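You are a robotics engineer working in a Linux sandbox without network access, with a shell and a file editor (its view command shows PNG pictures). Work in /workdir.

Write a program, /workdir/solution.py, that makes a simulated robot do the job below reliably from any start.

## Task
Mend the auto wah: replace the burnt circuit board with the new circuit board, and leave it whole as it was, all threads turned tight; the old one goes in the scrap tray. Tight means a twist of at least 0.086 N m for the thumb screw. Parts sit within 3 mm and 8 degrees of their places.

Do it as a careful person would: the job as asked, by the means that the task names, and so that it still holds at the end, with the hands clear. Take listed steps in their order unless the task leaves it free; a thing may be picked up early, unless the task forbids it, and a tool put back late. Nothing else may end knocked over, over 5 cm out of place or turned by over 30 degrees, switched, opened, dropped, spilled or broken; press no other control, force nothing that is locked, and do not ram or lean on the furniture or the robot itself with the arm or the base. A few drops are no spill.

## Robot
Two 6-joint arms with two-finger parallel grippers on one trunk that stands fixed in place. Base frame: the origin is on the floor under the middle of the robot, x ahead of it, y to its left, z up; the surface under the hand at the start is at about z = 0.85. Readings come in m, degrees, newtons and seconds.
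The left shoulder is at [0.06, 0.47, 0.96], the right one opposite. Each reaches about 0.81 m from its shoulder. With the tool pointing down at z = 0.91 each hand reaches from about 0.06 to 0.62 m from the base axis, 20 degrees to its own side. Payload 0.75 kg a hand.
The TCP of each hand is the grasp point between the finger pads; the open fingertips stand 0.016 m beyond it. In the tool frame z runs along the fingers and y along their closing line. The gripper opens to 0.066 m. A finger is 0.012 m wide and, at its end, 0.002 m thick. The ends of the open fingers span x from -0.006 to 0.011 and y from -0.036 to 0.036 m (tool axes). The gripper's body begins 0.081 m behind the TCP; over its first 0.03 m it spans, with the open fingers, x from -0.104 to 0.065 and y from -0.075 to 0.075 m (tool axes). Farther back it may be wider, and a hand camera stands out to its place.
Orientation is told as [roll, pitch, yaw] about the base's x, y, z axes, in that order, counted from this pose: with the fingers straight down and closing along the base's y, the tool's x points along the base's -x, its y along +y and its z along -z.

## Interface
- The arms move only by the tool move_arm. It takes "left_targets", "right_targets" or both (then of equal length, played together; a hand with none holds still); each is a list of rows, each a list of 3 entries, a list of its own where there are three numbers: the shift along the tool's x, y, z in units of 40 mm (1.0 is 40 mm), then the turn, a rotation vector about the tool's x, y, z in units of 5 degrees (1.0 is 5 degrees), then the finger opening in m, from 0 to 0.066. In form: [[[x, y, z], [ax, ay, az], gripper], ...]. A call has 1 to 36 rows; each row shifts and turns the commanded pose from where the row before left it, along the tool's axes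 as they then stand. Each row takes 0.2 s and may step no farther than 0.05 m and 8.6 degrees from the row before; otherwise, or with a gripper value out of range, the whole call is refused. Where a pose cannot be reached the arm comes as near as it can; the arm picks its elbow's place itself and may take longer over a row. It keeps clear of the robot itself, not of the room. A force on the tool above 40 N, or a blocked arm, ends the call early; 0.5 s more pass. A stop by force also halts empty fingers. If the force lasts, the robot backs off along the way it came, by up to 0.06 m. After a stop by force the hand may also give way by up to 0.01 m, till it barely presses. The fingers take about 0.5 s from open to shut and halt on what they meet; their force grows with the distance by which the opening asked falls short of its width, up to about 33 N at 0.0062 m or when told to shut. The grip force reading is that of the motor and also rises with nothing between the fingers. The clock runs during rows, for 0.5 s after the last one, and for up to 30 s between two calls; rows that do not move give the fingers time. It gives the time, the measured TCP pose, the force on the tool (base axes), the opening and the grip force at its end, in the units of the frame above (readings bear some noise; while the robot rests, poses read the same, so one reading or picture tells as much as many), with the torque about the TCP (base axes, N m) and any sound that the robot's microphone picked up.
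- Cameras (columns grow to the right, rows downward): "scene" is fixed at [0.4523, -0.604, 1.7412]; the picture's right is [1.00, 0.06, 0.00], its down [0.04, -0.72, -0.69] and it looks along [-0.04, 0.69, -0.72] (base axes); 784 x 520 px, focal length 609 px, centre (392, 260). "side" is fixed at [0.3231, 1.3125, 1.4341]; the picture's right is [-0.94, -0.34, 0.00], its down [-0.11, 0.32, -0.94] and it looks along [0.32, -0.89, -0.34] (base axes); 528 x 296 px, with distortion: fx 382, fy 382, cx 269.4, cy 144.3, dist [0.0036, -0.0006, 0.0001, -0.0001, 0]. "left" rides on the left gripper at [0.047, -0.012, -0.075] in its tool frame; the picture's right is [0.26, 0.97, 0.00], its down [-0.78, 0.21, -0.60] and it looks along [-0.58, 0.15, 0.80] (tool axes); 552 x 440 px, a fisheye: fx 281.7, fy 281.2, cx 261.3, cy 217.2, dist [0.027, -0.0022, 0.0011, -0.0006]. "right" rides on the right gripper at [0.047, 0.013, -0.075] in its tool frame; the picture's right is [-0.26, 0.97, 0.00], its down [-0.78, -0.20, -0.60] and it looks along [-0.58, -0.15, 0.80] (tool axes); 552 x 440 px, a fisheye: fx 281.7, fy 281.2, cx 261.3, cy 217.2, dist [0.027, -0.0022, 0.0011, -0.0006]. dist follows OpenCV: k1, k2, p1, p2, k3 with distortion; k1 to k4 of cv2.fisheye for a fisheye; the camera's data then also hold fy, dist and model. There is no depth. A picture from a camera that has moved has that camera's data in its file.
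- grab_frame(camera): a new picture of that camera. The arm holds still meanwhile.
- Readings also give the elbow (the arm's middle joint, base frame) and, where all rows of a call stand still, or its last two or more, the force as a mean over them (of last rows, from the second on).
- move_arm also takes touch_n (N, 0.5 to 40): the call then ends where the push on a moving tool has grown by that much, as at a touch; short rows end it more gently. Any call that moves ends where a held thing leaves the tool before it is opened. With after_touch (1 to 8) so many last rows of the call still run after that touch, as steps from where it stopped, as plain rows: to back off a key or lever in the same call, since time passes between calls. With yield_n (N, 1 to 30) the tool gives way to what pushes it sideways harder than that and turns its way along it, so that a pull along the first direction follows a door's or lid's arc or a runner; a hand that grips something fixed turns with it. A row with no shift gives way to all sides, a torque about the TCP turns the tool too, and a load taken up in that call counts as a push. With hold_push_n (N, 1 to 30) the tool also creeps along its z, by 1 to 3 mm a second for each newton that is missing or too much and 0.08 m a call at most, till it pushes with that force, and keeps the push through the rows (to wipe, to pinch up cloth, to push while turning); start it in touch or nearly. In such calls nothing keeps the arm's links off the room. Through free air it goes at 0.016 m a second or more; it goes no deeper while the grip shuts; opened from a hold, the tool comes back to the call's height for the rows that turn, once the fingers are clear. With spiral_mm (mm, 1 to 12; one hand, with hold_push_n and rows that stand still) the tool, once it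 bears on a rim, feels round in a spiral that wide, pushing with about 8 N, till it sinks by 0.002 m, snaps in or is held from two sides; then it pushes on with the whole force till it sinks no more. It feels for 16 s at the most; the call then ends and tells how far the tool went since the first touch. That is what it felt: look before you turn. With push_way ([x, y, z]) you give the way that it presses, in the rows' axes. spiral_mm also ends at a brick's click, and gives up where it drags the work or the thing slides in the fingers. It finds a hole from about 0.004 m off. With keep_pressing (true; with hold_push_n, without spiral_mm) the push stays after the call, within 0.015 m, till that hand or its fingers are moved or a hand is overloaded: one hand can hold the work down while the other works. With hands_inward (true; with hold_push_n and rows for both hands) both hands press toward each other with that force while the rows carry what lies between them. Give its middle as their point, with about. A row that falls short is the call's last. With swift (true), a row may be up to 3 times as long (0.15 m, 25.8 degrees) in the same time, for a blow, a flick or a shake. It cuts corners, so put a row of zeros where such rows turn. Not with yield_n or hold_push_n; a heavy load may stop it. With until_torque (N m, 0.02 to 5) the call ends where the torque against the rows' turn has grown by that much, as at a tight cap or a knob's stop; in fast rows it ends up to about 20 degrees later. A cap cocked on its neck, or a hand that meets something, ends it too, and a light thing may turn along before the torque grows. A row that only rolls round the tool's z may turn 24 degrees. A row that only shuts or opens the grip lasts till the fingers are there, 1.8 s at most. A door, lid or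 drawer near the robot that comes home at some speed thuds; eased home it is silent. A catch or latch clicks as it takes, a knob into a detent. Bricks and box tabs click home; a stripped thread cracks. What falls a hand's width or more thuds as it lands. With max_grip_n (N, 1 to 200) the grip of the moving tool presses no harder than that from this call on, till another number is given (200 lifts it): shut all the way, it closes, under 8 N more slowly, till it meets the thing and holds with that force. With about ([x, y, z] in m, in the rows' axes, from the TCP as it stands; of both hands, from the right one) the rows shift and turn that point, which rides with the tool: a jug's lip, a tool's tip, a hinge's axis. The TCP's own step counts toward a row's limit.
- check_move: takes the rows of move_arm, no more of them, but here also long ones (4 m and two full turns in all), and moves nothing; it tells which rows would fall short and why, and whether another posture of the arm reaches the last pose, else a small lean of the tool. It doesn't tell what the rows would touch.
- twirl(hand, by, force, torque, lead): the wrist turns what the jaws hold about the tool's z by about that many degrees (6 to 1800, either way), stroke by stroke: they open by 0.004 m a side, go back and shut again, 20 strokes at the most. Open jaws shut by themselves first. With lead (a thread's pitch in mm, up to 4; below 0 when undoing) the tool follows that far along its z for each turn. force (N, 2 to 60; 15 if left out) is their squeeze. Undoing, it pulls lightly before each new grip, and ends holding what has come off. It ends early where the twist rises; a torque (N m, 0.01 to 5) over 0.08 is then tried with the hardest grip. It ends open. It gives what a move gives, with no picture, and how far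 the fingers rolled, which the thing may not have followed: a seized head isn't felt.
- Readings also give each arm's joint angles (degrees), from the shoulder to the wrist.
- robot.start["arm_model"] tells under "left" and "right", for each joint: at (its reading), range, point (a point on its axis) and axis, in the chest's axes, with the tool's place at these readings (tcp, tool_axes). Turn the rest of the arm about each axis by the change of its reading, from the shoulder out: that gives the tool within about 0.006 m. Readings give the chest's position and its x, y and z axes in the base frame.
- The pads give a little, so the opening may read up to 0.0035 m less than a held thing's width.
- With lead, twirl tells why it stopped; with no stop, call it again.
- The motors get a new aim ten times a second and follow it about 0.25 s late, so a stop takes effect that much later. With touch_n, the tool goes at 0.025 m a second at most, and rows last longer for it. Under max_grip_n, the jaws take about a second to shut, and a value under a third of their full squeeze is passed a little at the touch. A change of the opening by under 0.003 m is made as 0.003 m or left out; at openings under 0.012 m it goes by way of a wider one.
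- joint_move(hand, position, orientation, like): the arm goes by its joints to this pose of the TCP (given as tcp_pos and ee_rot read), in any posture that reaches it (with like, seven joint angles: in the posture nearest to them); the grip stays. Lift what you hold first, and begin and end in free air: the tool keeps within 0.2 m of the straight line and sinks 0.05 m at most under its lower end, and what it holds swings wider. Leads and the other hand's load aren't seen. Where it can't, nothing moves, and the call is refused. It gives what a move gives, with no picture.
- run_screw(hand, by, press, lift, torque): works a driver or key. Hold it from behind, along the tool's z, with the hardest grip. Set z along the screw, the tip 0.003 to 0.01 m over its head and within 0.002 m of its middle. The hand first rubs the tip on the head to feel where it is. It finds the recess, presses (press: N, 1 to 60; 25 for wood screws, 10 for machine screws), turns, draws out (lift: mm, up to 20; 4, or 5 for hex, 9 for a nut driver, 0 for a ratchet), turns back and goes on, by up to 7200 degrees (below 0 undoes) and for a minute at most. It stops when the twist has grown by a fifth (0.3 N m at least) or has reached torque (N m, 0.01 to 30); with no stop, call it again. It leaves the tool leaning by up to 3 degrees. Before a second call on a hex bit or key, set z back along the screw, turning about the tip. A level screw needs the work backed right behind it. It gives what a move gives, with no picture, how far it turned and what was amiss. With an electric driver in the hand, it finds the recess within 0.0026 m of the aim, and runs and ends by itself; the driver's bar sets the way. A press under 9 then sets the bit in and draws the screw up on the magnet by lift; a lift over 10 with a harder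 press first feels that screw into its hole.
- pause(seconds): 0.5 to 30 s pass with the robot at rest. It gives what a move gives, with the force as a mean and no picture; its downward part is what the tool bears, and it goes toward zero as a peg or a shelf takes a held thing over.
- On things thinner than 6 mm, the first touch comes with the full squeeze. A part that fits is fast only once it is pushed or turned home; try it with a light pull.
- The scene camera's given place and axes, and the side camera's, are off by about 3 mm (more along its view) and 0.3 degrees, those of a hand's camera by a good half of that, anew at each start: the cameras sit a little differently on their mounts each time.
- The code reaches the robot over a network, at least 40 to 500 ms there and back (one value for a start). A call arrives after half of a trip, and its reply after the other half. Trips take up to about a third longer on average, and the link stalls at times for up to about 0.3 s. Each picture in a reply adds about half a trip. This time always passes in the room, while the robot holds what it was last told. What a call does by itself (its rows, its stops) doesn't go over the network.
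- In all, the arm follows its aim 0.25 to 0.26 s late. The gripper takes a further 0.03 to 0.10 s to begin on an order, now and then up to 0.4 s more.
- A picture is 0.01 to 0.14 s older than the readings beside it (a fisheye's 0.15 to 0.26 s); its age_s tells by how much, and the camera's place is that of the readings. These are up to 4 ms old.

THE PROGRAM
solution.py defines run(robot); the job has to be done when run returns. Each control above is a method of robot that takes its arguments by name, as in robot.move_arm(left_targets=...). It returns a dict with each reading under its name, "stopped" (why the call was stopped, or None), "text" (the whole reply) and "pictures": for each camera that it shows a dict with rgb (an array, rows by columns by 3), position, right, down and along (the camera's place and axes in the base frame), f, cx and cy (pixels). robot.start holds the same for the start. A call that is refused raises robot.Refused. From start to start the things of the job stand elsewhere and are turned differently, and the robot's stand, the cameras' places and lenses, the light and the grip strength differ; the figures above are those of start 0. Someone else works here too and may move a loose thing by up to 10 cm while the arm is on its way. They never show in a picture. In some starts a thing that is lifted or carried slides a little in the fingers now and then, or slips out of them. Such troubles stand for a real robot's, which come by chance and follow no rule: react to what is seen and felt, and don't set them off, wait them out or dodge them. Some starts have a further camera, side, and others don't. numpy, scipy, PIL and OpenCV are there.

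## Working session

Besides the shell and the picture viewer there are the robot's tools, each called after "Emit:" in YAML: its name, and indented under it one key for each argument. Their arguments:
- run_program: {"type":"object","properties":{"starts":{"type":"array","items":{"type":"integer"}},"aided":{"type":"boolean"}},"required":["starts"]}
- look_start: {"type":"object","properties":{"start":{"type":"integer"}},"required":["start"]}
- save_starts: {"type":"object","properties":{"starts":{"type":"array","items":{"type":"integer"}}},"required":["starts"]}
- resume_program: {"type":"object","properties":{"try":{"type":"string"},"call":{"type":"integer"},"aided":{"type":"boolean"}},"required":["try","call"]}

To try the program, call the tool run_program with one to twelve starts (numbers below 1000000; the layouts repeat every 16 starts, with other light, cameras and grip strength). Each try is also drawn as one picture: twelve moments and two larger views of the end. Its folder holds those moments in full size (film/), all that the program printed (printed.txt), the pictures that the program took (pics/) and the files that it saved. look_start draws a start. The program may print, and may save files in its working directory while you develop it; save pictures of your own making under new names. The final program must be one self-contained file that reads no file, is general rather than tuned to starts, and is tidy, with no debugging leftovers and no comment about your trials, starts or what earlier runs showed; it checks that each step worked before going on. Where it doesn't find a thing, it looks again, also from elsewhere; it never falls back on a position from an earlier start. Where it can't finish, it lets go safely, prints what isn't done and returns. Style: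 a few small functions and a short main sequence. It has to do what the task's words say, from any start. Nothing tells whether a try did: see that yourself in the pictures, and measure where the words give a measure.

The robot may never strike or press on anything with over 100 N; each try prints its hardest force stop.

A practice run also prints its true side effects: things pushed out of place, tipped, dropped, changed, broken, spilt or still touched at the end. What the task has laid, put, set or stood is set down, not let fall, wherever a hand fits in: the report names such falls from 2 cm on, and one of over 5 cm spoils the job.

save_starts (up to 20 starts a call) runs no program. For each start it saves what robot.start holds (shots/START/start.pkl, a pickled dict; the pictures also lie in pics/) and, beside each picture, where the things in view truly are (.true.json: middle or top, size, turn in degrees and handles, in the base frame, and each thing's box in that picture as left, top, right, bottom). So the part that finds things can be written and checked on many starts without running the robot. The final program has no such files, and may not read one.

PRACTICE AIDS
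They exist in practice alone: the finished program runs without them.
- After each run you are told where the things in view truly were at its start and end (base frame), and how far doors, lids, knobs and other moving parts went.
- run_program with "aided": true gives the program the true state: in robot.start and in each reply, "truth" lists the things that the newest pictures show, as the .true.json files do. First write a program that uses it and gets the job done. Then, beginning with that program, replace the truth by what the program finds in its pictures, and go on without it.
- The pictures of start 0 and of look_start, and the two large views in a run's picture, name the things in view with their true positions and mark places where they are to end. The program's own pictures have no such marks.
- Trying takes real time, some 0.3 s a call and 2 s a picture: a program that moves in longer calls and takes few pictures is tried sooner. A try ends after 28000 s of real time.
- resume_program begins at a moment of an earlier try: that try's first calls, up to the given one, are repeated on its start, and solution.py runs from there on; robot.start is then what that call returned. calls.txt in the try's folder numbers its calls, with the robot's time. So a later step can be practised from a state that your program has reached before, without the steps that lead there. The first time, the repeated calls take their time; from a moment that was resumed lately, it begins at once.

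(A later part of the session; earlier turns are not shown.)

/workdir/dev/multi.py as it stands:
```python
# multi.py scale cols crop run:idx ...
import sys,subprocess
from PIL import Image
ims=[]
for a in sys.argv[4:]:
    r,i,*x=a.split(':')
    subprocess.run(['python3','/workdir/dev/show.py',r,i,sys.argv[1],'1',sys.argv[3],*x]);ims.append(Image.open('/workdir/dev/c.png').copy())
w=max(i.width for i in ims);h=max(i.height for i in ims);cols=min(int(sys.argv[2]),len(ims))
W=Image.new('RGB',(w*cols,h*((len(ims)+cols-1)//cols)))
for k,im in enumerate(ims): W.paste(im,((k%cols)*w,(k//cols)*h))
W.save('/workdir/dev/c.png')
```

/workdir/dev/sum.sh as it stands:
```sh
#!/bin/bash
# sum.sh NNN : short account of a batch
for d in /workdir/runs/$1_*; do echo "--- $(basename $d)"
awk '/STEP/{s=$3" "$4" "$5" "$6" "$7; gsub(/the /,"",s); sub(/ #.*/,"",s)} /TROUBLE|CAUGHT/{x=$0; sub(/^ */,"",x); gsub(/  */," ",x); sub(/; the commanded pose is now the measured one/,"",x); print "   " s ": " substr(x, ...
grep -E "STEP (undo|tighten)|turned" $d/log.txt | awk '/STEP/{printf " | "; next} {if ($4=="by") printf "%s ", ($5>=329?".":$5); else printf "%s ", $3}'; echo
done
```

Emit:
run_program:
  starts: [72,73,74,75,76,77,78,79,80,81,82,83]
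  aided: true

```text
start 72: the program ran to its end; ended at 1225 s after 1073 calls; force stops 0; side effects: none; picture: runs/031_start72/film.png
truly, at the start (base frame, m): new circuit board middle [0.28, -0.083, 0.859], turned -85.0 degrees; back plate middle [0.36, 0.12, 0.912], turned -90.0 degrees; thumb screw middle [0.36, 0.171, 0.91], turned -90.0 degrees; thumb screw middle [0.36, 0.069, 0.91], turned -90.0 degrees; wah scrap top [0.432, -0.071, 0.854], turned -102.0 degrees; wah pedal case middle [0.36, 0.12, 0.883], turned -90.0 degrees; scrap tray middle [0.432, -0.071, 0.864], turned -102.0 degrees; test button middle [0.614, 0.212, 0.887], slid to -0.0 (shut 0.0, open 0.004); tip tinner tin lid middle [0.59, 0.38, 0.865], turned -90.0 degrees; battery tester middle [0.63, 0.19, 0.865], turned -90.0 degrees; nine-volt battery middle [0.6, 0.08, 0.874], turned -98.0 degrees; tip tinner tin middle [0.59, 0.38, 0.857], turned -90.0 degrees; guitar pick middle [0.546, 0.427, 0.851], turned 21.0 degrees; nine-volt battery middle [0.585, -0.015, 0.874], turned -117.0 degrees; guitar pick middle [0.562, 0.48, 0.851], turned -16.0 degrees; nine-volt battery middle [0.645, 0.045, 0.874], turned -56.0 degrees
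truly, at the end (base frame, m): new circuit board middle [0.359, 0.121, 0.893], turned -90.0 degrees; back plate middle [0.359, 0.12, 0.912], turned -90.0 degrees; thumb screw middle [0.359, 0.172, 0.91], turned -6.0 degrees; thumb screw middle [0.359, 0.07, 0.91], turned -57.0 degrees; burnt circuit board middle [0.433, -0.071, 0.863], turned -86.0 degrees; wah scrap top [0.432, -0.071, 0.854], turned -102.0 degrees; guitar pick middle [0.546, 0.427, 0.851], turned 21.0 degrees; wah pedal case middle [0.359, 0.121, 0.883], turned -90.0 degrees; guitar pick middle [0.562, 0.48, 0.851], turned -16.0 degrees; tip tinner tin lid middle [0.59, 0.38, 0.865], turned -90.0 degrees; tip tinner tin middle [0.59, 0.38, 0.857], turned -90.0 degrees; old tone pot middle [0.624, 0.47, 0.875], turned -90.0 degrees; soldering jig middle [0.63, 0.5, 0.865], turned -90.0 degrees; jack socket middle [0.626, 0.53, 0.883], turned -90.0 degrees; test button middle [0.614, 0.212, 0.887], slid to -0.0 (shut 0.0, open 0.004); scrap tray middle [0.432, -0.071, 0.864], turned -102.0 degrees
truly, parts that move: test button slides from 0 (shut) to 4 (open) mm: -0 at the start, -0 to -0 on the way, -0 at the end
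The auto wah is mended.

start 73: the program ran to its end; ended at 1621 s after 1069 calls; force stops 0; side effects: none; picture: runs/031_start73/film.png
truly, at the start (base frame, m): new circuit board middle [0.284, -0.008, 0.859], turned -92.0 degrees; back plate middle [0.36, 0.17, 0.912], turned -90.0 degrees; thumb screw middle [0.36, 0.221, 0.91], turned -90.0 degrees; thumb screw middle [0.36, 0.119, 0.91], turned -90.0 degrees; wah scrap top [0.422, -0.024, 0.854], turned -95.0 degrees; scrap tray middle [0.422, -0.024, 0.864], turned -95.0 degrees; wah pedal case middle [0.36, 0.17, 0.883], turned -90.0 degrees; nine-volt battery middle [0.585, 0.035, 0.874], turned -117.0 degrees; test button middle [0.614, 0.262, 0.887], slid to -0.0 (shut 0.0, open 0.004); guitar pick middle [0.546, 0.477, 0.851], turned 21.0 degrees; tip tinner tin lid middle [0.59, 0.43, 0.865], turned -90.0 degrees; tip tinner tin middle [0.59, 0.43, 0.857], turned -90.0 degrees; nine-volt battery middle [0.6, 0.13, 0.874], turned -98.0 degrees; spare pickup middle [0.619, -0.068, 0.859], turned -70.0 degrees; battery tester middle [0.63, 0.24, 0.865], turned -90.0 degrees; guitar pick middle [0.562, 0.53, 0.851], turned -16.0 degrees
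truly, at the end (base frame, m): new circuit board middle [0.36, 0.17, 0.893], turned -90.0 degrees; back plate middle [0.36, 0.169, 0.912], turned -90.0 degrees; thumb screw middle [0.359, 0.221, 0.91], turned -10.0 degrees; thumb screw middle [0.36, 0.119, 0.91], turned -47.0 degrees; burnt circuit board middle [0.423, -0.025, 0.863], turned -80.0 degrees; wah scrap top [0.422, -0.025, 0.854], turned -95.0 degrees; wah pedal case middle [0.36, 0.17, 0.883], turned -90.0 degrees; guitar pick middle [0.546, 0.477, 0.851], turned 21.0 degrees; tip tinner tin lid middle [0.59, 0.43, 0.865], turned -90.0 degrees; tip tinner tin middle [0.59, 0.43, 0.857], turned -90.0 degrees; guitar pick middle [0.562, 0.53, 0.851], turned -16.0 degrees; old tone pot middle [0.624, 0.52, 0.875], turned -90.0 degrees; soldering jig middle [0.63, 0.55, 0.865], turned -90.0 degrees; jack socket middle [0.627, 0.58, 0.883], turned -90.0 degrees; battery tester middle [0.63, 0.24, 0.865], turned -90.0 degrees; desoldering wick middle [0.669, 0.398, 0.854], turned -75.0 degrees
truly, parts that move: test button slides from 0 (shut) to 4 (open) mm: -0 at the start, -0 to -0 on the way, -0 at the end; tuner switch turns from -12 (shut) to 12 (open) degrees: -12 at the start, -12 to -12 on the way, -12 at the end
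The auto wah is mended.

start 74: the program ran to its end; ended at 1352 s after 1011 calls; force stops 0; side effects: none; picture: runs/031_start74/film.png
truly, at the start (base frame, m): new circuit board middle [0.33, -0.184, 0.859], turned -18.0 degrees; back plate middle [0.41, 0.02, 0.912], turned -90.0 degrees; thumb screw middle [0.41, 0.071, 0.91], turned -90.0 degrees; thumb screw middle [0.41, -0.031, 0.91], turned -90.0 degrees; wah scrap top [0.51, -0.139, 0.854], turned 98.0 degrees; wah pedal case middle [0.41, 0.02, 0.883], turned -90.0 degrees; scrap tray middle [0.51, -0.139, 0.864], turned 98.0 degrees; nine-volt battery middle [0.635, -0.115, 0.874], turned -117.0 degrees; nine-volt battery middle [0.65, -0.02, 0.874], turned -98.0 degrees; test button middle [0.664, 0.112, 0.887], slid to -0.0 (shut 0.0, open 0.004); spare pickup middle [0.669, -0.218, 0.859], turned -70.0 degrees
truly, at the end (base frame, m): new circuit board middle [0.409, 0.019, 0.893], turned -90.0 degrees; back plate middle [0.41, 0.02, 0.912], turned -90.0 degrees; thumb screw middle [0.409, 0.071, 0.91], turned -14.0 degrees; thumb screw middle [0.41, -0.031, 0.91], turned -27.0 degrees; burnt circuit board middle [0.511, -0.137, 0.863], turned -81.0 degrees; wah scrap top [0.51, -0.138, 0.854], turned 98.0 degrees; guitar pick middle [0.596, 0.327, 0.851], turned 21.0 degrees; guitar pick middle [0.612, 0.38, 0.851], turned -16.0 degrees; scrap tray middle [0.51, -0.138, 0.864], turned 98.0 degrees; tip tinner tin lid middle [0.64, 0.28, 0.865], turned -90.0 degrees; tip tinner tin middle [0.64, 0.28, 0.857], turned -90.0 degrees; old tone pot middle [0.674, 0.37, 0.875], turned -90.0 degrees; jack socket middle [0.676, 0.43, 0.883], turned -90.0 degrees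; soldering jig middle [0.68, 0.4, 0.865], turned -90.0 degrees
truly, parts that move: test button slides from 0 (shut) to 4 (open) mm: -0 at the start, -0 to -0 on the way, -0 at the end
The auto wah is mended.

start 75: the program ran to its end; ended at 1328 s after 1098 calls; force stops 0; side effects: none; picture: runs/031_start75/film.png
truly, at the start (base frame, m): new circuit board middle [0.362, -0.09, 0.859], turned 6.0 degrees; back plate middle [0.41, 0.17, 0.912], turned -90.0 degrees; thumb screw middle [0.41, 0.221, 0.91], turned -90.0 degrees; thumb screw middle [0.41, 0.119, 0.91], turned -90.0 degrees; wah scrap top [0.477, 0.032, 0.854], turned 178.0 degrees; scrap tray middle [0.477, 0.032, 0.864], turned 178.0 degrees; wah pedal case middle [0.41, 0.17, 0.883], turned -90.0 degrees; guitar pick middle [0.596, 0.477, 0.851], turned 21.0 degrees; tip tinner tin lid middle [0.64, 0.43, 0.865], turned -90.0 degrees; test button middle [0.664, 0.262, 0.887], slid to -0.0 (shut 0.0, open 0.004); nine-volt battery middle [0.635, 0.035, 0.874], turned -117.0 degrees; tip tinner tin middle [0.64, 0.43, 0.857], turned -90.0 degrees; guitar pick middle [0.612, 0.53, 0.851], turned -16.0 degrees; battery tester middle [0.68, 0.24, 0.865], turned -90.0 degrees
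truly, at the end (base frame, m): new circuit board middle [0.409, 0.171, 0.893], turned -90.0 degrees; back plate middle [0.409, 0.171, 0.912], turned -90.0 degrees; thumb screw middle [0.409, 0.221, 0.91], turned -6.0 degrees; thumb screw middle [0.41, 0.119, 0.91], turned -37.0 degrees; burnt circuit board middle [0.478, 0.031, 0.863], turned -17.0 degrees; wah scrap top [0.477, 0.032, 0.854], turned 178.0 degrees; wah pedal case middle [0.41, 0.17, 0.883], turned -90.0 degrees; guitar pick middle [0.596, 0.477, 0.851], turned 21.0 degrees; tip tinner tin lid middle [0.64, 0.43, 0.865], turned -90.0 degrees; guitar pick middle [0.612, 0.53, 0.851], turned -16.0 degrees; tip tinner tin middle [0.64, 0.43, 0.857], turned -90.0 degrees; old tone pot middle [0.674, 0.52, 0.875], turned -90.0 degrees; test button middle [0.664, 0.262, 0.887], slid to -0.0 (shut 0.0, open 0.004)
truly, parts that move: test button slides from 0 (shut) to 4 (open) mm: -0 at the start, -0 to -0 on the way, -0 at the end
The auto wah is mended.

start 76: the program ran to its end; ended at 1159 s after 1010 calls; force stops 0; side effects: none; picture: runs/031_start76/film.png
truly, at the start (base frame, m): new circuit board middle [0.339, 0.008, 0.859], turned -106.0 degrees; back plate middle [0.41, 0.17, 0.912], turned -90.0 degrees; thumb screw middle [0.41, 0.221, 0.91], turned -90.0 degrees; thumb screw middle [0.41, 0.119, 0.91], turned -90.0 degrees; wah scrap top [0.469, -0.051, 0.854], turned -88.0 degrees; wah pedal case middle [0.41, 0.17, 0.883], turned -90.0 degrees; scrap tray middle [0.469, -0.051, 0.864], turned -88.0 degrees; nine-volt battery middle [0.635, 0.035, 0.874], turned -117.0 degrees; nine-volt battery middle [0.65, 0.13, 0.874], turned -98.0 degrees
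truly, at the end (base frame, m): new circuit board middle [0.41, 0.17, 0.893], turned -90.0 degrees; back plate middle [0.41, 0.17, 0.912], turned -90.0 degrees; thumb screw middle [0.41, 0.221, 0.91], turned -23.0 degrees; thumb screw middle [0.41, 0.119, 0.91], turned -18.0 degrees; burnt circuit board middle [0.47, -0.051, 0.863], turned -72.0 degrees; wah scrap top [0.469, -0.052, 0.854], turned -87.0 degrees; wah pedal case middle [0.41, 0.17, 0.883], turned -90.0 degrees; guitar pick middle [0.596, 0.477, 0.851], turned 21.0 degrees; tip tinner tin lid middle [0.64, 0.43, 0.865], turned -90.0 degrees; guitar pick middle [0.612, 0.53, 0.851], turned -16.0 degrees; tip tinner tin middle [0.64, 0.43, 0.857], turned -90.0 degrees; old tone pot middle [0.674, 0.52, 0.875], turned -90.0 degrees; test button middle [0.664, 0.262, 0.887], slid to -0.0 (shut 0.0, open 0.004)
truly, parts that move: test button slides from 0 (shut) to 4 (open) mm: -0 at the start, -0 to -0 on the way, -0 at the end
The auto wah is mended.

start 77: the program ran to its end; ended at 1516 s after 1034 calls; force stops 0; side effects: none; picture: runs/031_start77/film.png
truly, at the start (base frame, m): new circuit board middle [0.334, -0.168, 0.859], turned 92.0 degrees; back plate middle [0.41, -0.03, 0.912], turned -90.0 degrees; thumb screw middle [0.41, 0.021, 0.91], turned -90.0 degrees; thumb screw middle [0.41, -0.081, 0.91], turned -90.0 degrees; wah scrap top [0.497, -0.212, 0.854], turned -78.0 degrees; wah pedal case middle [0.41, -0.03, 0.883], turned -90.0 degrees; scrap tray middle [0.497, -0.212, 0.864], turned -78.0 degrees; nine-volt battery middle [0.635, -0.165, 0.874], turned -117.0 degrees; nine-volt battery middle [0.65, -0.07, 0.874], turned -98.0 degrees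; test button middle [0.664, 0.062, 0.887], slid to -0.0 (shut 0.0, open 0.004); nine-volt battery middle [0.695, -0.105, 0.874], turned -56.0 degrees; guitar pick middle [0.596, 0.277, 0.851], turned 21.0 degrees; spare pickup middle [0.669, -0.268, 0.859], turned -70.0 degrees
truly, at the end (base frame, m): new circuit board middle [0.409, -0.031, 0.893], turned -90.0 degrees; back plate middle [0.409, -0.03, 0.912], turned -90.0 degrees; thumb screw middle [0.409, 0.02, 0.91], turned -18.0 degrees; thumb screw middle [0.41, -0.082, 0.91], turned -37.0 degrees; burnt circuit board middle [0.497, -0.212, 0.863], turned -78.0 degrees; wah scrap top [0.498, -0.212, 0.854], turned -78.0 degrees; scrap tray middle [0.498, -0.212, 0.864], turned -78.0 degrees; guitar pick middle [0.612, 0.33, 0.851], turned -16.0 degrees; guitar pick middle [0.596, 0.277, 0.851], turned 21.0 degrees; jack socket middle [0.676, 0.38, 0.883], turned -90.0 degrees; old tone pot middle [0.674, 0.32, 0.875], turned -90.0 degrees; soldering jig middle [0.68, 0.35, 0.865], turned -90.0 degrees; tip tinner tin lid middle [0.64, 0.23, 0.865], turned -90.0 degrees; tip tinner tin middle [0.64, 0.23, 0.857], turned -90.0 degrees
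truly, parts that move: test button slides from 0 (shut) to 4 (open) mm: -0 at the start, -0 to -0 on the way, -0 at the end
The auto wah is mended.

start 78: the program ran to its end; ended at 565 s after 449 calls; force stops 0; side effects: wah case was pushed out of place; wah burnt board is still touched; wah case is still touched; picture: runs/031_start78/film.png
truly, at the start (base frame, m): new circuit board middle [0.348, -0.027, 0.859], turned 30.0 degrees; back plate middle [0.41, 0.12, 0.912], turned -90.0 degrees; thumb screw middle [0.41, 0.171, 0.91], turned -90.0 degrees; thumb screw middle [0.41, 0.069, 0.91], turned -90.0 degrees; wah scrap top [0.51, -0.081, 0.854], turned -120.0 degrees; wah pedal case middle [0.41, 0.12, 0.883], turned -90.0 degrees; scrap tray middle [0.51, -0.081, 0.864], turned -120.0 degrees; nine-volt battery middle [0.635, -0.015, 0.874], turned -117.0 degrees; test button middle [0.664, 0.212, 0.887], slid to -0.0 (shut 0.0, open 0.004); nine-volt battery middle [0.65, 0.08, 0.874], turned -98.0 degrees
truly, at the end (base frame, m): new circuit board middle [0.348, -0.027, 0.859], turned 30.0 degrees; blue battery middle [0.271, 0.414, 1.068], turned -79.0 degrees; back plate middle [0.411, 0.298, 0.857], turned -89.0 degrees; thumb screw middle [0.335, 0.142, 0.865], turned 28.0 degrees; thumb screw middle [0.335, 0.097, 0.865], turned -12.0 degrees; burnt circuit board middle [0.27, 0.433, 1.061], turned -90.0 degrees; wah scrap top [0.51, -0.081, 0.854], turned -120.0 degrees; wah pedal case middle [0.274, 0.432, 1.043], turned -90.0 degrees; guitar pick middle [0.596, 0.427, 0.851], turned 21.0 degrees; guitar pick middle [0.612, 0.48, 0.851], turned -16.0 degrees; tip tinner tin lid middle [0.64, 0.38,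 0.865], turned -90.0 degrees; tip tinner tin middle [0.64, 0.38, 0.857], turned -90.0 degrees; old tone pot middle [0.674, 0.47, 0.875], turned -90.0 degrees; soldering jig middle [0.68, 0.5, 0.865], turned -90.0 degrees; jack socket middle [0.676, 0.53, 0.883], turned -90.0 degrees
truly, parts that move: test button slides from 0 (shut) to 4 (open) mm: -0 at the start, -0 to -0 on the way, -0 at the end
Setback: the left hand was stopped: stopped in row 5 (left hand): the held thing left the tool; the commanded pose is now the measured one.
Setback: the battery was not where it had been.
Setback: the battery has shifted.
Setback: the battery was not where it had been.
Setback: the battery was not where it had been.
Setback: the battery was not where it had been.
Setback: the battery was not where it had been.
Setback: no hand can move the battery.
Not done: take out the battery, take out the burnt board, fit the new board, put the battery back, put the back plate on, put the first screw back, put the second screw back, tighten the first screw, tighten the second screw, put the burnt board in the scrap tray.

start 79: the program ran to its end; ended at 1214 s after 1013 calls; force stops 0; side effects: none; picture: runs/031_start79/film.png
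truly, at the start (base frame, m): new circuit board middle [0.342, -0.089, 0.859], turned -95.0 degrees; back plate middle [0.41, 0.07, 0.912], turned -90.0 degrees; thumb screw middle [0.41, 0.121, 0.91], turned -90.0 degrees; thumb screw middle [0.41, 0.019, 0.91], turned -90.0 degrees; wah scrap top [0.465, -0.144, 0.854], turned -86.0 degrees; wah pedal case middle [0.41, 0.07, 0.883], turned -90.0 degrees; scrap tray middle [0.465, -0.144, 0.864], turned -86.0 degrees; nine-volt battery middle [0.635, -0.065, 0.874], turned -117.0 degrees; test button middle [0.664, 0.162, 0.887], slid to -0.0 (shut 0.0, open 0.004); nine-volt battery middle [0.65, 0.03, 0.874], turned -98.0 degrees
truly, at the end (base frame, m): new circuit board middle [0.409, 0.07, 0.893], turned -90.0 degrees; back plate middle [0.41, 0.07, 0.912], turned -90.0 degrees; thumb screw middle [0.409, 0.121, 0.91], turned -9.0 degrees; thumb screw middle [0.41, 0.019, 0.91], turned -46.0 degrees; burnt circuit board middle [0.464, -0.145, 0.863], turned -86.0 degrees; wah scrap top [0.465, -0.144, 0.854], turned -86.0 degrees; guitar pick middle [0.596, 0.377, 0.851], turned 21.0 degrees; guitar pick middle [0.612, 0.43, 0.851], turned -16.0 degrees; scrap tray middle [0.465, -0.144, 0.864], turned -86.0 degrees; tip tinner tin lid middle [0.64, 0.33, 0.865], turned -90.0 degrees; wah pedal case middle [0.41, 0.07, 0.883], turned -90.0 degrees; tip tinner tin middle [0.64, 0.33, 0.857], turned -90.0 degrees; old tone pot middle [0.674, 0.42, 0.875], turned -90.0 degrees; jack socket middle [0.676, 0.48, 0.883], turned -90.0 degrees; soldering jig middle [0.68, 0.45, 0.865], turned -90.0 degrees
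truly, parts that move: test button slides from 0 (shut) to 4 (open) mm: -0 at the start, -0 to -0 on the way, -0 at the end
The auto wah is mended.

start 80: the program ran to its end; ended at 1329 s after 1058 calls; force stops 0; side effects: none; picture: runs/031_start80/film.png
truly, at the start (base frame, m): new circuit board middle [0.299, -0.129, 0.859], turned 97.0 degrees; back plate middle [0.36, 0.07, 0.912], turned -90.0 degrees; thumb screw middle [0.36, 0.121, 0.91], turned -90.0 degrees; thumb screw middle [0.36, 0.019, 0.91], turned -90.0 degrees; wah scrap top [0.459, -0.117, 0.854], turned -89.0 degrees; wah pedal case middle [0.36, 0.07, 0.883], turned -90.0 degrees; scrap tray middle [0.459, -0.117, 0.864], turned -89.0 degrees; test button middle [0.614, 0.162, 0.887], slid to -0.0 (shut 0.0, open 0.004); nine-volt battery middle [0.6, 0.03, 0.874], turned -98.0 degrees; nine-volt battery middle [0.585, -0.065, 0.874], turned -117.0 degrees; battery tester middle [0.63, 0.14, 0.865], turned -90.0 degrees; tip tinner tin lid middle [0.59, 0.33, 0.865], turned -90.0 degrees; guitar pick middle [0.546, 0.377, 0.851], turned 21.0 degrees; tip tinner tin middle [0.59, 0.33, 0.857], turned -90.0 degrees; nine-volt battery middle [0.645, -0.005, 0.874], turned -56.0 degrees; guitar pick middle [0.562, 0.43, 0.851], turned -16.0 degrees
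truly, at the end (base frame, m): new circuit board middle [0.36, 0.069, 0.893], turned -90.0 degrees; back plate middle [0.36, 0.07, 0.912], turned -90.0 degrees; thumb screw middle [0.359, 0.121, 0.91], turned -19.0 degrees; thumb screw middle [0.36, 0.019, 0.91], turned -43.0 degrees; burnt circuit board middle [0.458, -0.114, 0.863], turned -88.0 degrees; wah scrap top [0.459, -0.117, 0.854], turned -89.0 degrees; guitar pick middle [0.546, 0.377, 0.851], turned 21.0 degrees; guitar pick middle [0.562, 0.43, 0.851], turned -16.0 degrees; tip tinner tin lid middle [0.59, 0.33, 0.865], turned -90.0 degrees; tip tinner tin middle [0.59, 0.33, 0.857], turned -90.0 degrees; old tone pot middle [0.624, 0.42, 0.875], turned -90.0 degrees; jack socket middle [0.627, 0.48, 0.883], turned -90.0 degrees; soldering jig middle [0.63, 0.45, 0.865], turned -90.0 degrees; wah pedal case middle [0.36, 0.07, 0.883], turned -90.0 degrees; scrap tray middle [0.459, -0.117, 0.864], turned -89.0 degrees; desoldering wick middle [0.669, 0.298, 0.854], turned -75.0 degrees
truly, parts that move: test button slides from 0 (shut) to 4 (open) mm: -0 at the start, -0 to -0 on the way, -0 at the end
Setback: the new board has shifted.
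Setback: the new board was not where it had been.
The auto wah is mended.

start 81: the program ran to its end; ended at 1657 s after 1114 calls; force stops 0; side effects: none; picture: runs/031_start81/film.png
truly, at the start (base frame, m): new circuit board middle [0.356, -0.087, 0.859], turned -4.0 degrees; back plate middle [0.41, 0.12, 0.912], turned -90.0 degrees; thumb screw middle [0.41, 0.171, 0.91], turned -90.0 degrees; thumb screw middle [0.41, 0.069, 0.91], turned -90.0 degrees; wah scrap top [0.502, -0.07, 0.854], turned -92.0 degrees; wah pedal case middle [0.41, 0.12, 0.883], turned -90.0 degrees; scrap tray middle [0.502, -0.07, 0.864], turned -92.0 degrees; guitar pick middle [0.596, 0.427, 0.851], turned 21.0 degrees; tip tinner tin lid middle [0.64, 0.38, 0.865], turned -90.0 degrees; tip tinner tin middle [0.64, 0.38, 0.857], turned -90.0 degrees; test button middle [0.664, 0.212, 0.887], slid to -0.0 (shut 0.0, open 0.004); guitar pick middle [0.612, 0.48, 0.851], turned -16.0 degrees; battery tester middle [0.68, 0.19, 0.865], turned -90.0 degrees; old tone pot middle [0.674, 0.47, 0.875], turned -90.0 degrees; nine-volt battery middle [0.65, 0.08, 0.874], turned -98.0 degrees; desoldering wick middle [0.719, 0.348, 0.854], turned -75.0 degrees
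truly, at the end (base frame, m): new circuit board middle [0.409, 0.12, 0.893], turned -90.0 degrees; back plate middle [0.41, 0.12, 0.912], turned -90.0 degrees; thumb screw middle [0.409, 0.171, 0.91], turned -16.0 degrees; thumb screw middle [0.409, 0.069, 0.91], turned -59.0 degrees; burnt circuit board middle [0.501, -0.07, 0.863], turned 72.0 degrees; wah scrap top [0.502, -0.07, 0.854], turned -92.0 degrees; guitar pick middle [0.596, 0.427, 0.851], turned 21.0 degrees; wah pedal case middle [0.409, 0.12, 0.883], turned -90.0 degrees; guitar pick middle [0.612, 0.48, 0.851], turned -16.0 degrees; tip tinner tin lid middle [0.64, 0.38, 0.865], turned -90.0 degrees; tip tinner tin middle [0.64, 0.38, 0.857], turned -90.0 degrees; old tone pot middle [0.674, 0.47, 0.875], turned -90.0 degrees; soldering jig middle [0.68, 0.5, 0.865], turned -90.0 degrees; jack socket middle [0.677, 0.53, 0.883], turned -90.0 degrees
truly, parts that move: test button slides from 0 (shut) to 4 (open) mm: -0 at the start, -0 to -0 on the way, -0 at the end
The auto wah is mended.

start 82: the program ran to its end; ended at 1362 s after 1174 calls; force stops 0; side effects: none; picture: runs/031_start82/film.png
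truly, at the start (base frame, m): new circuit board middle [0.304, -0.069, 0.859], turned 29.0 degrees; back plate middle [0.36, 0.12, 0.912], turned -90.0 degrees; thumb screw middle [0.36, 0.171, 0.91], turned -90.0 degrees; thumb screw middle [0.36, 0.069, 0.91], turned -90.0 degrees; wah scrap top [0.453, -0.093, 0.854], turned -86.0 degrees; wah pedal case middle [0.36, 0.12, 0.883], turned -90.0 degrees; scrap tray middle [0.453, -0.093, 0.864], turned -86.0 degrees; nine-volt battery middle [0.585, -0.015, 0.874], turned -117.0 degrees; nine-volt battery middle [0.6, 0.08, 0.874], turned -98.0 degrees; test button middle [0.614, 0.212, 0.887], slid to -0.0 (shut 0.0, open 0.004); nine-volt battery middle [0.645, 0.045, 0.874], turned -56.0 degrees; spare pickup middle [0.619, -0.118, 0.859], turned -70.0 degrees; battery tester middle [0.63, 0.19, 0.865], turned -90.0 degrees; tip tinner tin lid middle [0.59, 0.38, 0.865], turned -90.0 degrees
truly, at the end (base frame, m): new circuit board middle [0.359, 0.121, 0.893], turned -90.0 degrees; back plate middle [0.359, 0.12, 0.912], turned -90.0 degrees; thumb screw middle [0.359, 0.172, 0.91], turned -2.0 degrees; thumb screw middle [0.36, 0.07, 0.91], turned -30.0 degrees; burnt circuit board middle [0.454, -0.093, 0.863], turned 4.0 degrees; wah scrap top [0.453, -0.093, 0.854], turned -86.0 degrees; guitar pick middle [0.546, 0.427, 0.851], turned 21.0 degrees; guitar pick middle [0.562, 0.48, 0.851], turned -16.0 degrees; wah pedal case middle [0.359, 0.121, 0.883], turned -90.0 degrees; tip tinner tin lid middle [0.59, 0.38, 0.865], turned -90.0 degrees; tip tinner tin middle [0.59, 0.38, 0.857], turned -90.0 degrees; old tone pot middle [0.624, 0.47, 0.875], turned -90.0 degrees; soldering jig middle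 [0.63, 0.5, 0.865], turned -90.0 degrees; jack socket middle [0.626, 0.53, 0.883], turned -90.0 degrees; scrap tray middle [0.453, -0.093, 0.864], turned -86.0 degrees; test button middle [0.614, 0.212, 0.887], slid to -0.0 (shut 0.0, open 0.004)
truly, parts that move: test button slides from 0 (shut) to 4 (open) mm: -0 at the start, -0 to -0 on the way, -0 at the end
Setback: the left hand was stopped: stopped in row 5 (left hand): the held thing left the tool; the commanded pose is now the measured one.
Setback: the left hand was stopped: stopped in row 3 (left hand): the held thing left the tool; the commanded pose is now the measured one.
The auto wah is mended.

start 83: the program ran to its end; ended at 1510 s after 1030 calls; force stops 0; side effects: none; picture: runs/031_start83/film.png
truly, at the start (base frame, m): new circuit board middle [0.289, -0.105, 0.859], turned -79.0 degrees; back plate middle [0.36, 0.07, 0.912], turned -90.0 degrees; thumb screw middle [0.36, 0.121, 0.91], turned -90.0 degrees; thumb screw middle [0.36, 0.019, 0.91], turned -90.0 degrees; wah scrap top [0.434, -0.112, 0.854], turned -72.0 degrees; wah pedal case middle [0.36, 0.07, 0.883], turned -90.0 degrees; scrap tray middle [0.434, -0.112, 0.864], turned -72.0 degrees; nine-volt battery middle [0.585, -0.065, 0.874], turned -117.0 degrees; nine-volt battery middle [0.6, 0.03, 0.874], turned -98.0 degrees; test button middle [0.614, 0.162, 0.887], slid to -0.0 (shut 0.0, open 0.004); nine-volt battery middle [0.645, -0.005, 0.874], turned -56.0 degrees; spare pickup middle [0.619, -0.168, 0.859], turned -70.0 degrees; battery tester middle [0.63, 0.14, 0.865], turned -90.0 degrees
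truly, at the end (base frame, m): new circuit board middle [0.36, 0.07, 0.893], turned -90.0 degrees; back plate middle [0.36, 0.07, 0.912], turned -90.0 degrees; thumb screw middle [0.359, 0.121, 0.91], turned -15.0 degrees; thumb screw middle [0.359, 0.019, 0.91], turned -47.0 degrees; burnt circuit board middle [0.437, -0.107, 0.863], turned -72.0 degrees; wah scrap top [0.434, -0.112, 0.854], turned -72.0 degrees; guitar pick middle [0.546, 0.377, 0.851], turned 21.0 degrees; guitar pick middle [0.562, 0.43, 0.851], turned -16.0 degrees; tip tinner tin lid middle [0.59, 0.33, 0.865], turned -90.0 degrees; tip tinner tin middle [0.59, 0.33, 0.857], turned -90.0 degrees; old tone pot middle [0.624, 0.42, 0.875], turned -90.0 degrees; jack socket middle [0.627, 0.48, 0.883], turned -90.0 degrees; soldering jig middle [0.63, 0.45, 0.865], turned -90.0 degrees; wah pedal case middle [0.359, 0.07, 0.883], turned -90.0 degrees; scrap tray middle [0.434, -0.112, 0.864], turned -72.0 degrees; desoldering wick middle [0.669, 0.298, 0.854], turned -75.0 degrees
truly, parts that move: test button slides from 0 (shut) to 4 (open) mm: -0 at the start, -0 to -0 on the way, -0 at the end
The auto wah is mended.
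```

```bash
cd /workdir; bash dev/sum.sh 031 4 | grep -v '^ | '; grep -n "STEP take out the battery" -A200 runs/031_start78/log.txt | grep -v "   miss\|TRUE \(new\|back\|thumb\|scrap\)" | cut -c1-230
```

```text
--- 031_start72
--- 031_start73
--- 031_start74
   put second screw in: CAUGHT thumb screw [0. 0.] [-0.1 1.4 13.8 1.2 -0.9 -0.1]
--- 031_start75
--- 031_start76
--- 031_start77
   fit new board: CAUGHT new board [0. 0.] [ 0.9 0.8 23.1 0.1 -0.3 -0.1]
   put back plate on: CAUGHT back plate [0. 0.] [ 0.4 0.6 3.2 1.3 -0.9 -0.2]
--- 031_start78
   take out battery: !!! TROUBLE the left hand was stopped: stopped in row 5 (left hand): the held thing left the tool #375 t=488
   take out battery: !!! TROUBLE the battery was not where it had been #387 t=504
   take out battery: !!! TROUBLE the battery has shifted #413 t=527
   take out battery: !!! TROUBLE the battery was not where it had been #424 t=539
--- 031_start79
--- 031_start80
   fit new board: !!! TROUBLE the new board has shifted #489 t=610
   fit new board: !!! TROUBLE the new board was not where it had been #498 t=622
   fit new board: CAUGHT new board [0. 0.] [ 0.2 -0.7 26.4 -0.4 -0.6 -0.2]
--- 031_start81
--- 031_start82
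   take off back plate: !!! TROUBLE the left hand was stopped: stopped in row 5 (left hand): the held thing left the tool #345 t=412
   put back plate on: !!! TROUBLE the left hand was stopped: stopped in row 3 (left hand): the held thing left the tool #659 t=730
--- 031_start83
189:=== STEP take out the battery #352 t=460
190-   PLAN battery left yaw 0 lean 0 to None [0.518  0.2683 0.85  ] 0 cost 0.37
193-   LOOK 45 #357 left [ 0.1 -1.3 -0.9 -3.   0.3  3.3] battery 0.98 [-0.0, -15.7, 1.6] [0.0, 0.0, -0.1] | board 0.85 [-0.3, 0.0, -24.0] [0.0, 0.0, 0.3] | case 0.95 [413.0, 123.3, 908.0] [0.0, 0.0, 0.1]
196-   LOOK 46 #361 left [ 0.6 -0.6 -1.  -3.   0.3  3.7] battery 0.95 [-0.0, -15.8, 1.6] [0.0, 0.0, 0.0] | board 0.74 [-0.2, 0.0, -24.0] [0.0, 0.0, 0.3] | case 0.90 [413.0, 123.3, 908.0] [0.0, 0.0, 0.1]
197-   glide 0.4,-2.1,-8.4/0.0 0.1,-1.9,-6.2/0.4 -0.2,-1.6,-3.1/-0.1 -1.1,-0.6,-0.0/-0.5 rot [-0.4  0.2  0. ]
198-   LOOK 47 #366 left [ 0.5 -0.5 -1.2 -3.   0.3  3.7] battery 0.93 [0.0, -15.8, 1.6] [0.0, 0.0, 0.0] | board 0.75 [-0.2, 0.0, -24.0] [0.0, 0.0, 0.3] | case 0.91 [413.0, 123.3, 908.0] [0.0, 0.0, 0.1]
199-   glide -1.0,-0.5,-11.5/0.0 -0.6,-0.8,-8.8/0.3 -0.3,0.2,-6.7/1.1 1.1,0.7,-4.3/1.7 1.2,0.9,-0.9/1.2 1.4,0.6,0.5/0.6 rot [-0.3  0.2  0.2]
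200-#372 gripped left t=482.0 tool [0.4136 0.1068 0.9057] [3.4, -0.4, -3.5] F [-2.9, 2.6, 3.5] T [0.05, -0.04, -0.01] gap 0.0252 33.3 
203-#375 send left t=488.5 tool [0.415  0.1065 0.9739] [3.7, 0.0, -3.6] F [2.1, -4.0, 2.1] T [0.24, 0.05, 0.02] gap 0.0 26.0 stopped in row 5 (left hand): the held thing left the tool; the commanded pose is now the measured one
204-!!! TROUBLE the left hand was stopped: stopped in row 5 (left hand): the held thing left the tool; the commanded pose is now the measured one #375 t=488
206-   TRUE blue battery [0.411, 0.105, 0.898] -86.0 15 [0.886, 0.911]
210-   TRUE burnt circuit board [0.409, 0.12, 0.893] -90.0 0 [0.884, 0.902]
211-   TRUE wah pedal case [0.409, 0.12, 0.883] -90.0 0 [0.858, 0.908]
213-   SHOT 48 #381 left
214-   search battery [(0.0, [0.426, 0.113, 0.85], -172), (0.0, [0.43, 0.113, 0.85], 7), (0.1, [0.413, 0.112, 0.85], 22), (0.42, [0.404, 0.106, 0.85], -159), (0.0, [0.42, 0.113, 0.862], -172), (0.0, [0.424, 0.113, 0.862], 7), (0.8
215-   PLAN battery left yaw 0 lean 0 to None [0.518  0.2683 0.85  ] -90 cost 0.42
216-   LOOK 49 #384 left [ 0.5 -0.5 -1.2 -3.   0.3  3.7] battery 0.44 [402.5, 136.5, 863.2] [8.2, -5.8, -61.0]
217-   SHOT 50 #387 left
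218-   search battery [(1.0, [0.432, 0.108, 0.85], -171), (0.0, [0.433, 0.11, 0.85], 7), (0.0, [0.435, 0.092, 0.85], 0), (0.4, [0.407, 0.104, 0.85], -158), (0.0, [0.423, 0.11, 0.862], -172), (0.0, [0.427, 0.112, 0.862], 7), (0.0, 
219-!!! TROUBLE the battery was not where it had been #387 t=504
221-   TRUE blue battery [0.411, 0.105, 0.898] -86.0 15 [0.886, 0.911]
225-   TRUE burnt circuit board [0.409, 0.12, 0.893] -90.0 0 [0.884, 0.902]
226-   TRUE wah pedal case [0.409, 0.12, 0.883] -90.0 0 [0.858, 0.908]
228-   PLAN battery left yaw 0 lean 0 to None [0.518  0.2683 0.85  ] 0 cost 0.39
229-   LOOK 51 #391 left [ 0.5 -0.5 -1.2 -3.   0.3  4. ] battery 0.80 [431.8, 108.1, 850.0] [0.0, 0.0, 1.3]
234-   LOOK 52 #397 left [ 0.5 -0.5 -1.2 -3.   0.3  4. ] battery 0.00 [431.8, 108.1, 850.0] [0.0, 0.0, 1.3]
235-   LOOK 53 #399 left [ 0.5 -0.5 -1.2 -3.   0.3  4. ] battery 0.00 [431.8, 108.1, 850.0] [0.0, 0.0, 1.3]
239-   LOOK 54 #404 left [ 0.5 -0.5 -1.2 -3.   0.3  4. ] battery 0.00 [431.8, 108.1, 850.0] [0.0, 0.0, 1.3]
240-   LOOK 55 #406 left [ 0.5 -0.5 -1.2 -3.   0.3  4. ] battery 0.00 [431.8, 108.1, 850.0] [0.0, 0.0, 1.3]
244-   LOOK 56 #411 left [ 0.5 -0.5 -1.2 -3.   0.3  4. ] battery 0.00 [431.8, 108.1, 850.0] [0.0, 0.0, 1.3]
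245-   LOOK 57 #413 left [ 0.5 -0.5 -1.2 -3.   0.3  4. ] battery 0.00 [431.8, 108.1, 850.0] [0.0, 0.0, 1.3]
246-!!! TROUBLE the battery has shifted #413 t=527
248-   TRUE blue battery [0.412, 0.106, 0.902] -85.0 68 [0.886, 0.918]
252-   TRUE burnt circuit board [0.409, 0.12, 0.893] -90.0 0 [0.884, 0.902]
253-   TRUE wah pedal case [0.409, 0.12, 0.883] -90.0 0 [0.858, 0.908]
255-   PLAN battery left yaw 0 lean 0 to None [0.518  0.2683 0.85  ] 0 cost 0.38
258-   LOOK 58 #419 left [ 0.5 -0.5 -1.2 -3.   0.3  3.7] battery 0.00 [431.8, 108.1, 850.0] [0.0, 0.0, 1.3]
261-   SHOT 59 #424 left
262-   search battery [(0.22, [0.413, 0.023, 0.85], -7), (0.24, [0.408, 0.023, 0.85], 174), (0.24, [0.417, 0.027, 0.85], 34), (0.23, [0.413, 0.025, 0.85], -146), (0.31, [0.4, 0.026, 0.862], 167), (0.32, [0.414, 0.024, 0.866], 2), 
263-!!! TROUBLE the battery was not where it had been #424 t=539
265-   TRUE blue battery [0.368, 0.098, 1.039] -77.0 23 [1.026, 1.053]
269-   TRUE burnt circuit board [0.366, 0.116, 1.034] -91.0 2 [1.024, 1.044]
270-   TRUE wah pedal case [0.368, 0.116, 1.016] -90.0 18 [0.977, 1.055]
272-   PLAN battery left yaw 0 lean 0 to None [0.518  0.2683 0.85  ] 0 cost 0.40
273-   LOOK 60 #428 left [ 0.5 -0.5 -1.2 -3.   0.3  3.7] battery 0.58 [365.9, 138.7, 862.6] [1.2, -1.3, 15.8]
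274-   SHOT 61 #431 left
275-   search battery [(0.28, [0.348, 0.056, 0.85], -175), (0.39, [0.352, 0.056, 0.85], 5), (0.6, [0.301, 0.173, 0.85], -164), (0.58, [0.304, 0.174, 0.85], 17), (0.39, [0.346, 0.059, 0.866], -174), (0.31, [0.35, 0.059, 0.866], 4),
276-!!! TROUBLE the battery was not where it had been #431 t=546
278-   TRUE blue battery [0.301, 0.129, 1.04] -77.0 23 [1.026, 1.054]
282-   TRUE burnt circuit board [0.298, 0.148, 1.035] -90.0 3 [1.023, 1.046]
283-   TRUE wah pedal case [0.301, 0.148, 1.017] -90.0 19 [0.977, 1.056]
285-   PLAN battery left yaw 0 lean 0 to None [0.518  0.2683 0.85  ] 0 cost 0.40
286-   LOOK 62 #435 left [ 0.5 -0.5 -1.2 -3.   0.3  3.7] battery 0.13 [300.6, 173.4, 850.0] [0.0, 0.0, 16.2]
287-   SHOT 63 #438 left
288-   search battery [(0.28, [0.285, 0.089, 0.85], 2), (0.26, [0.281, 0.089, 0.85], -178), (0.64, [0.235, 0.208, 0.85], -164), (0.62, [0.24, 0.209, 0.85], 17), (0.32, [0.283, 0.093, 0.866], 5), (0.35, [0.279, 0.093, 0.866], -174)
289-!!! TROUBLE the battery was not where it had been #438 t=553
291-   TRUE blue battery [0.233, 0.163, 1.04] -77.0 24 [1.025, 1.055]
295-   TRUE burnt circuit board [0.231, 0.182, 1.035] -90.0 4 [1.023, 1.046]
296-   TRUE wah pedal case [0.234, 0.182, 1.017] -89.0 20 [0.976, 1.057]
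298-   PLAN battery left yaw 0 lean 0 to None [0.518  0.2683 0.85  ] 0 cost 0.40
299-   LOOK 64 #442 left [ 0.5 -0.5 -1.2 -3.   0.3  3.7] battery 0.13 [235.4, 207.5, 850.0] [0.0, 0.0, 16.4]
300-   SHOT 65 #445 left
301-   search battery [(0.34, [0.219, 0.122, 0.85], -2), (0.29, [0.215, 0.122, 0.85], 179), (0.55, [0.168, 0.241, 0.85], -164), (0.62, [0.171, 0.243, 0.85], 16), (0.34, [0.218, 0.123, 0.852], -1), (0.33, [0.214, 0.123, 0.853], -17
302-!!! TROUBLE the battery was not where it had been #445 t=560
304-   TRUE blue battery [0.163, 0.198, 1.043] -78.0 24 [1.027, 1.058]
308-   TRUE burnt circuit board [0.161, 0.216, 1.037] -90.0 5 [1.025, 1.049]
309-   TRUE wah pedal case [0.165, 0.216, 1.019] -90.0 21 [0.978, 1.06]
310-!!! TROUBLE no hand can move the battery #446 t=560
312-   TRUE blue battery [0.163, 0.197, 1.043] -78.0 24 [1.028, 1.058]
316-   TRUE burnt circuit board [0.161, 0.216, 1.037] -90.0 5 [1.025, 1.05]
317-   TRUE wah pedal case [0.165, 0.216, 1.019] -90.0 21 [0.978, 1.06]
319-   TRUE blue battery [0.271, 0.414, 1.068] -79.0 27 [1.051, 1.084]
323-   TRUE burnt circuit board [0.27, 0.433, 1.061] -90.0 8 [1.047, 1.076]
324-   TRUE wah pedal case [0.274, 0.432, 1.043] -90.0 24 [1.001, 1.086]
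```

```bash
cd /workdir; grep "search battery" runs/031_start78/log.txt | head -2; python3 dev/multi.py 1 3 - 031_start78:48:x 031_start78:49 031_start78:50:x 031_start78:51 031_start78:52 031_start78:57; sed -n 1,20p dev/ed.py
```

```text
   search battery [(0.0, [0.426, 0.113, 0.85], -172), (0.0, [0.43, 0.113, 0.85], 7), (0.1, [0.413, 0.112, 0.85], 22), (0.42, [0.404, 0.106, 0.85], -159), (0.0, [0.42, 0.113, 0.862], -172), (0.0, [0.424, 0.113, 0.862], 7), (0.8, [0.403, 0.136, 0.863], 119), (0.46, [0.399, 0.109, 0.864], -156), (0.86, [0.417, 0.111, 0.886], 6), (0.89, [0.413, 0.11, 0.889], -175), (0.22, [0.4, 0.149, 0.887], -11), (0.62, [0.395, 0.108, 0.905], 7), (0.76, [0.407, 0.108, 0.909], 6), (0.76, [0.403, 0.107, 0.91], -174), (0.59, [0.413, 0.138, 0.909], 91), (0.59, [0.412, 0.134, 0.909], -88)]
   search battery [(1.0, [0.432, 0.108, 0.85], -171), (0.0, [0.433, 0.11, 0.85], 7), (0.0, [0.435, 0.092, 0.85], 0), (0.4, [0.407, 0.104, 0.85], -158), (0.0, [0.423, 0.11, 0.862], -172), (0.0, [0.427, 0.112, 0.862], 7), (0.0, [0.429, 0.094, 0.862], 0), (0.65, [0.427, 0.093, 0.864], -176), (0.91, [0.416, 0.111, 0.891], 6), (0.9, [0.412, 0.111, 0.89], -174), (0.41, [0.4, 0.15, 0.885], -13), (0.39, [0.397, 0.151, 0.883], 166), (0.95, [0.41, 0.11, 0.896], 6), (0.87, [0.406, 0.11, 0.896], -174), (0.28, [0.4, 0.147, 0.91], -157), (0.33, [0.387, 0.154, 0.913], 139)]
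def sub(path, old, new):
    path='/workdir/src/'+path
    s=open(path).read(); assert s.count(old)==1,(path,old,s.count(old))
    open(path,'w').write(s.replace(old,new))
def between(path, start, end, new):
    path='/workdir/src/'+path
    s=open(path).read()
    i=s.index(start); j=s.index(end,i) if end else len(s)
    open(path,'w').write(s[:i]+new+s[j:])
```

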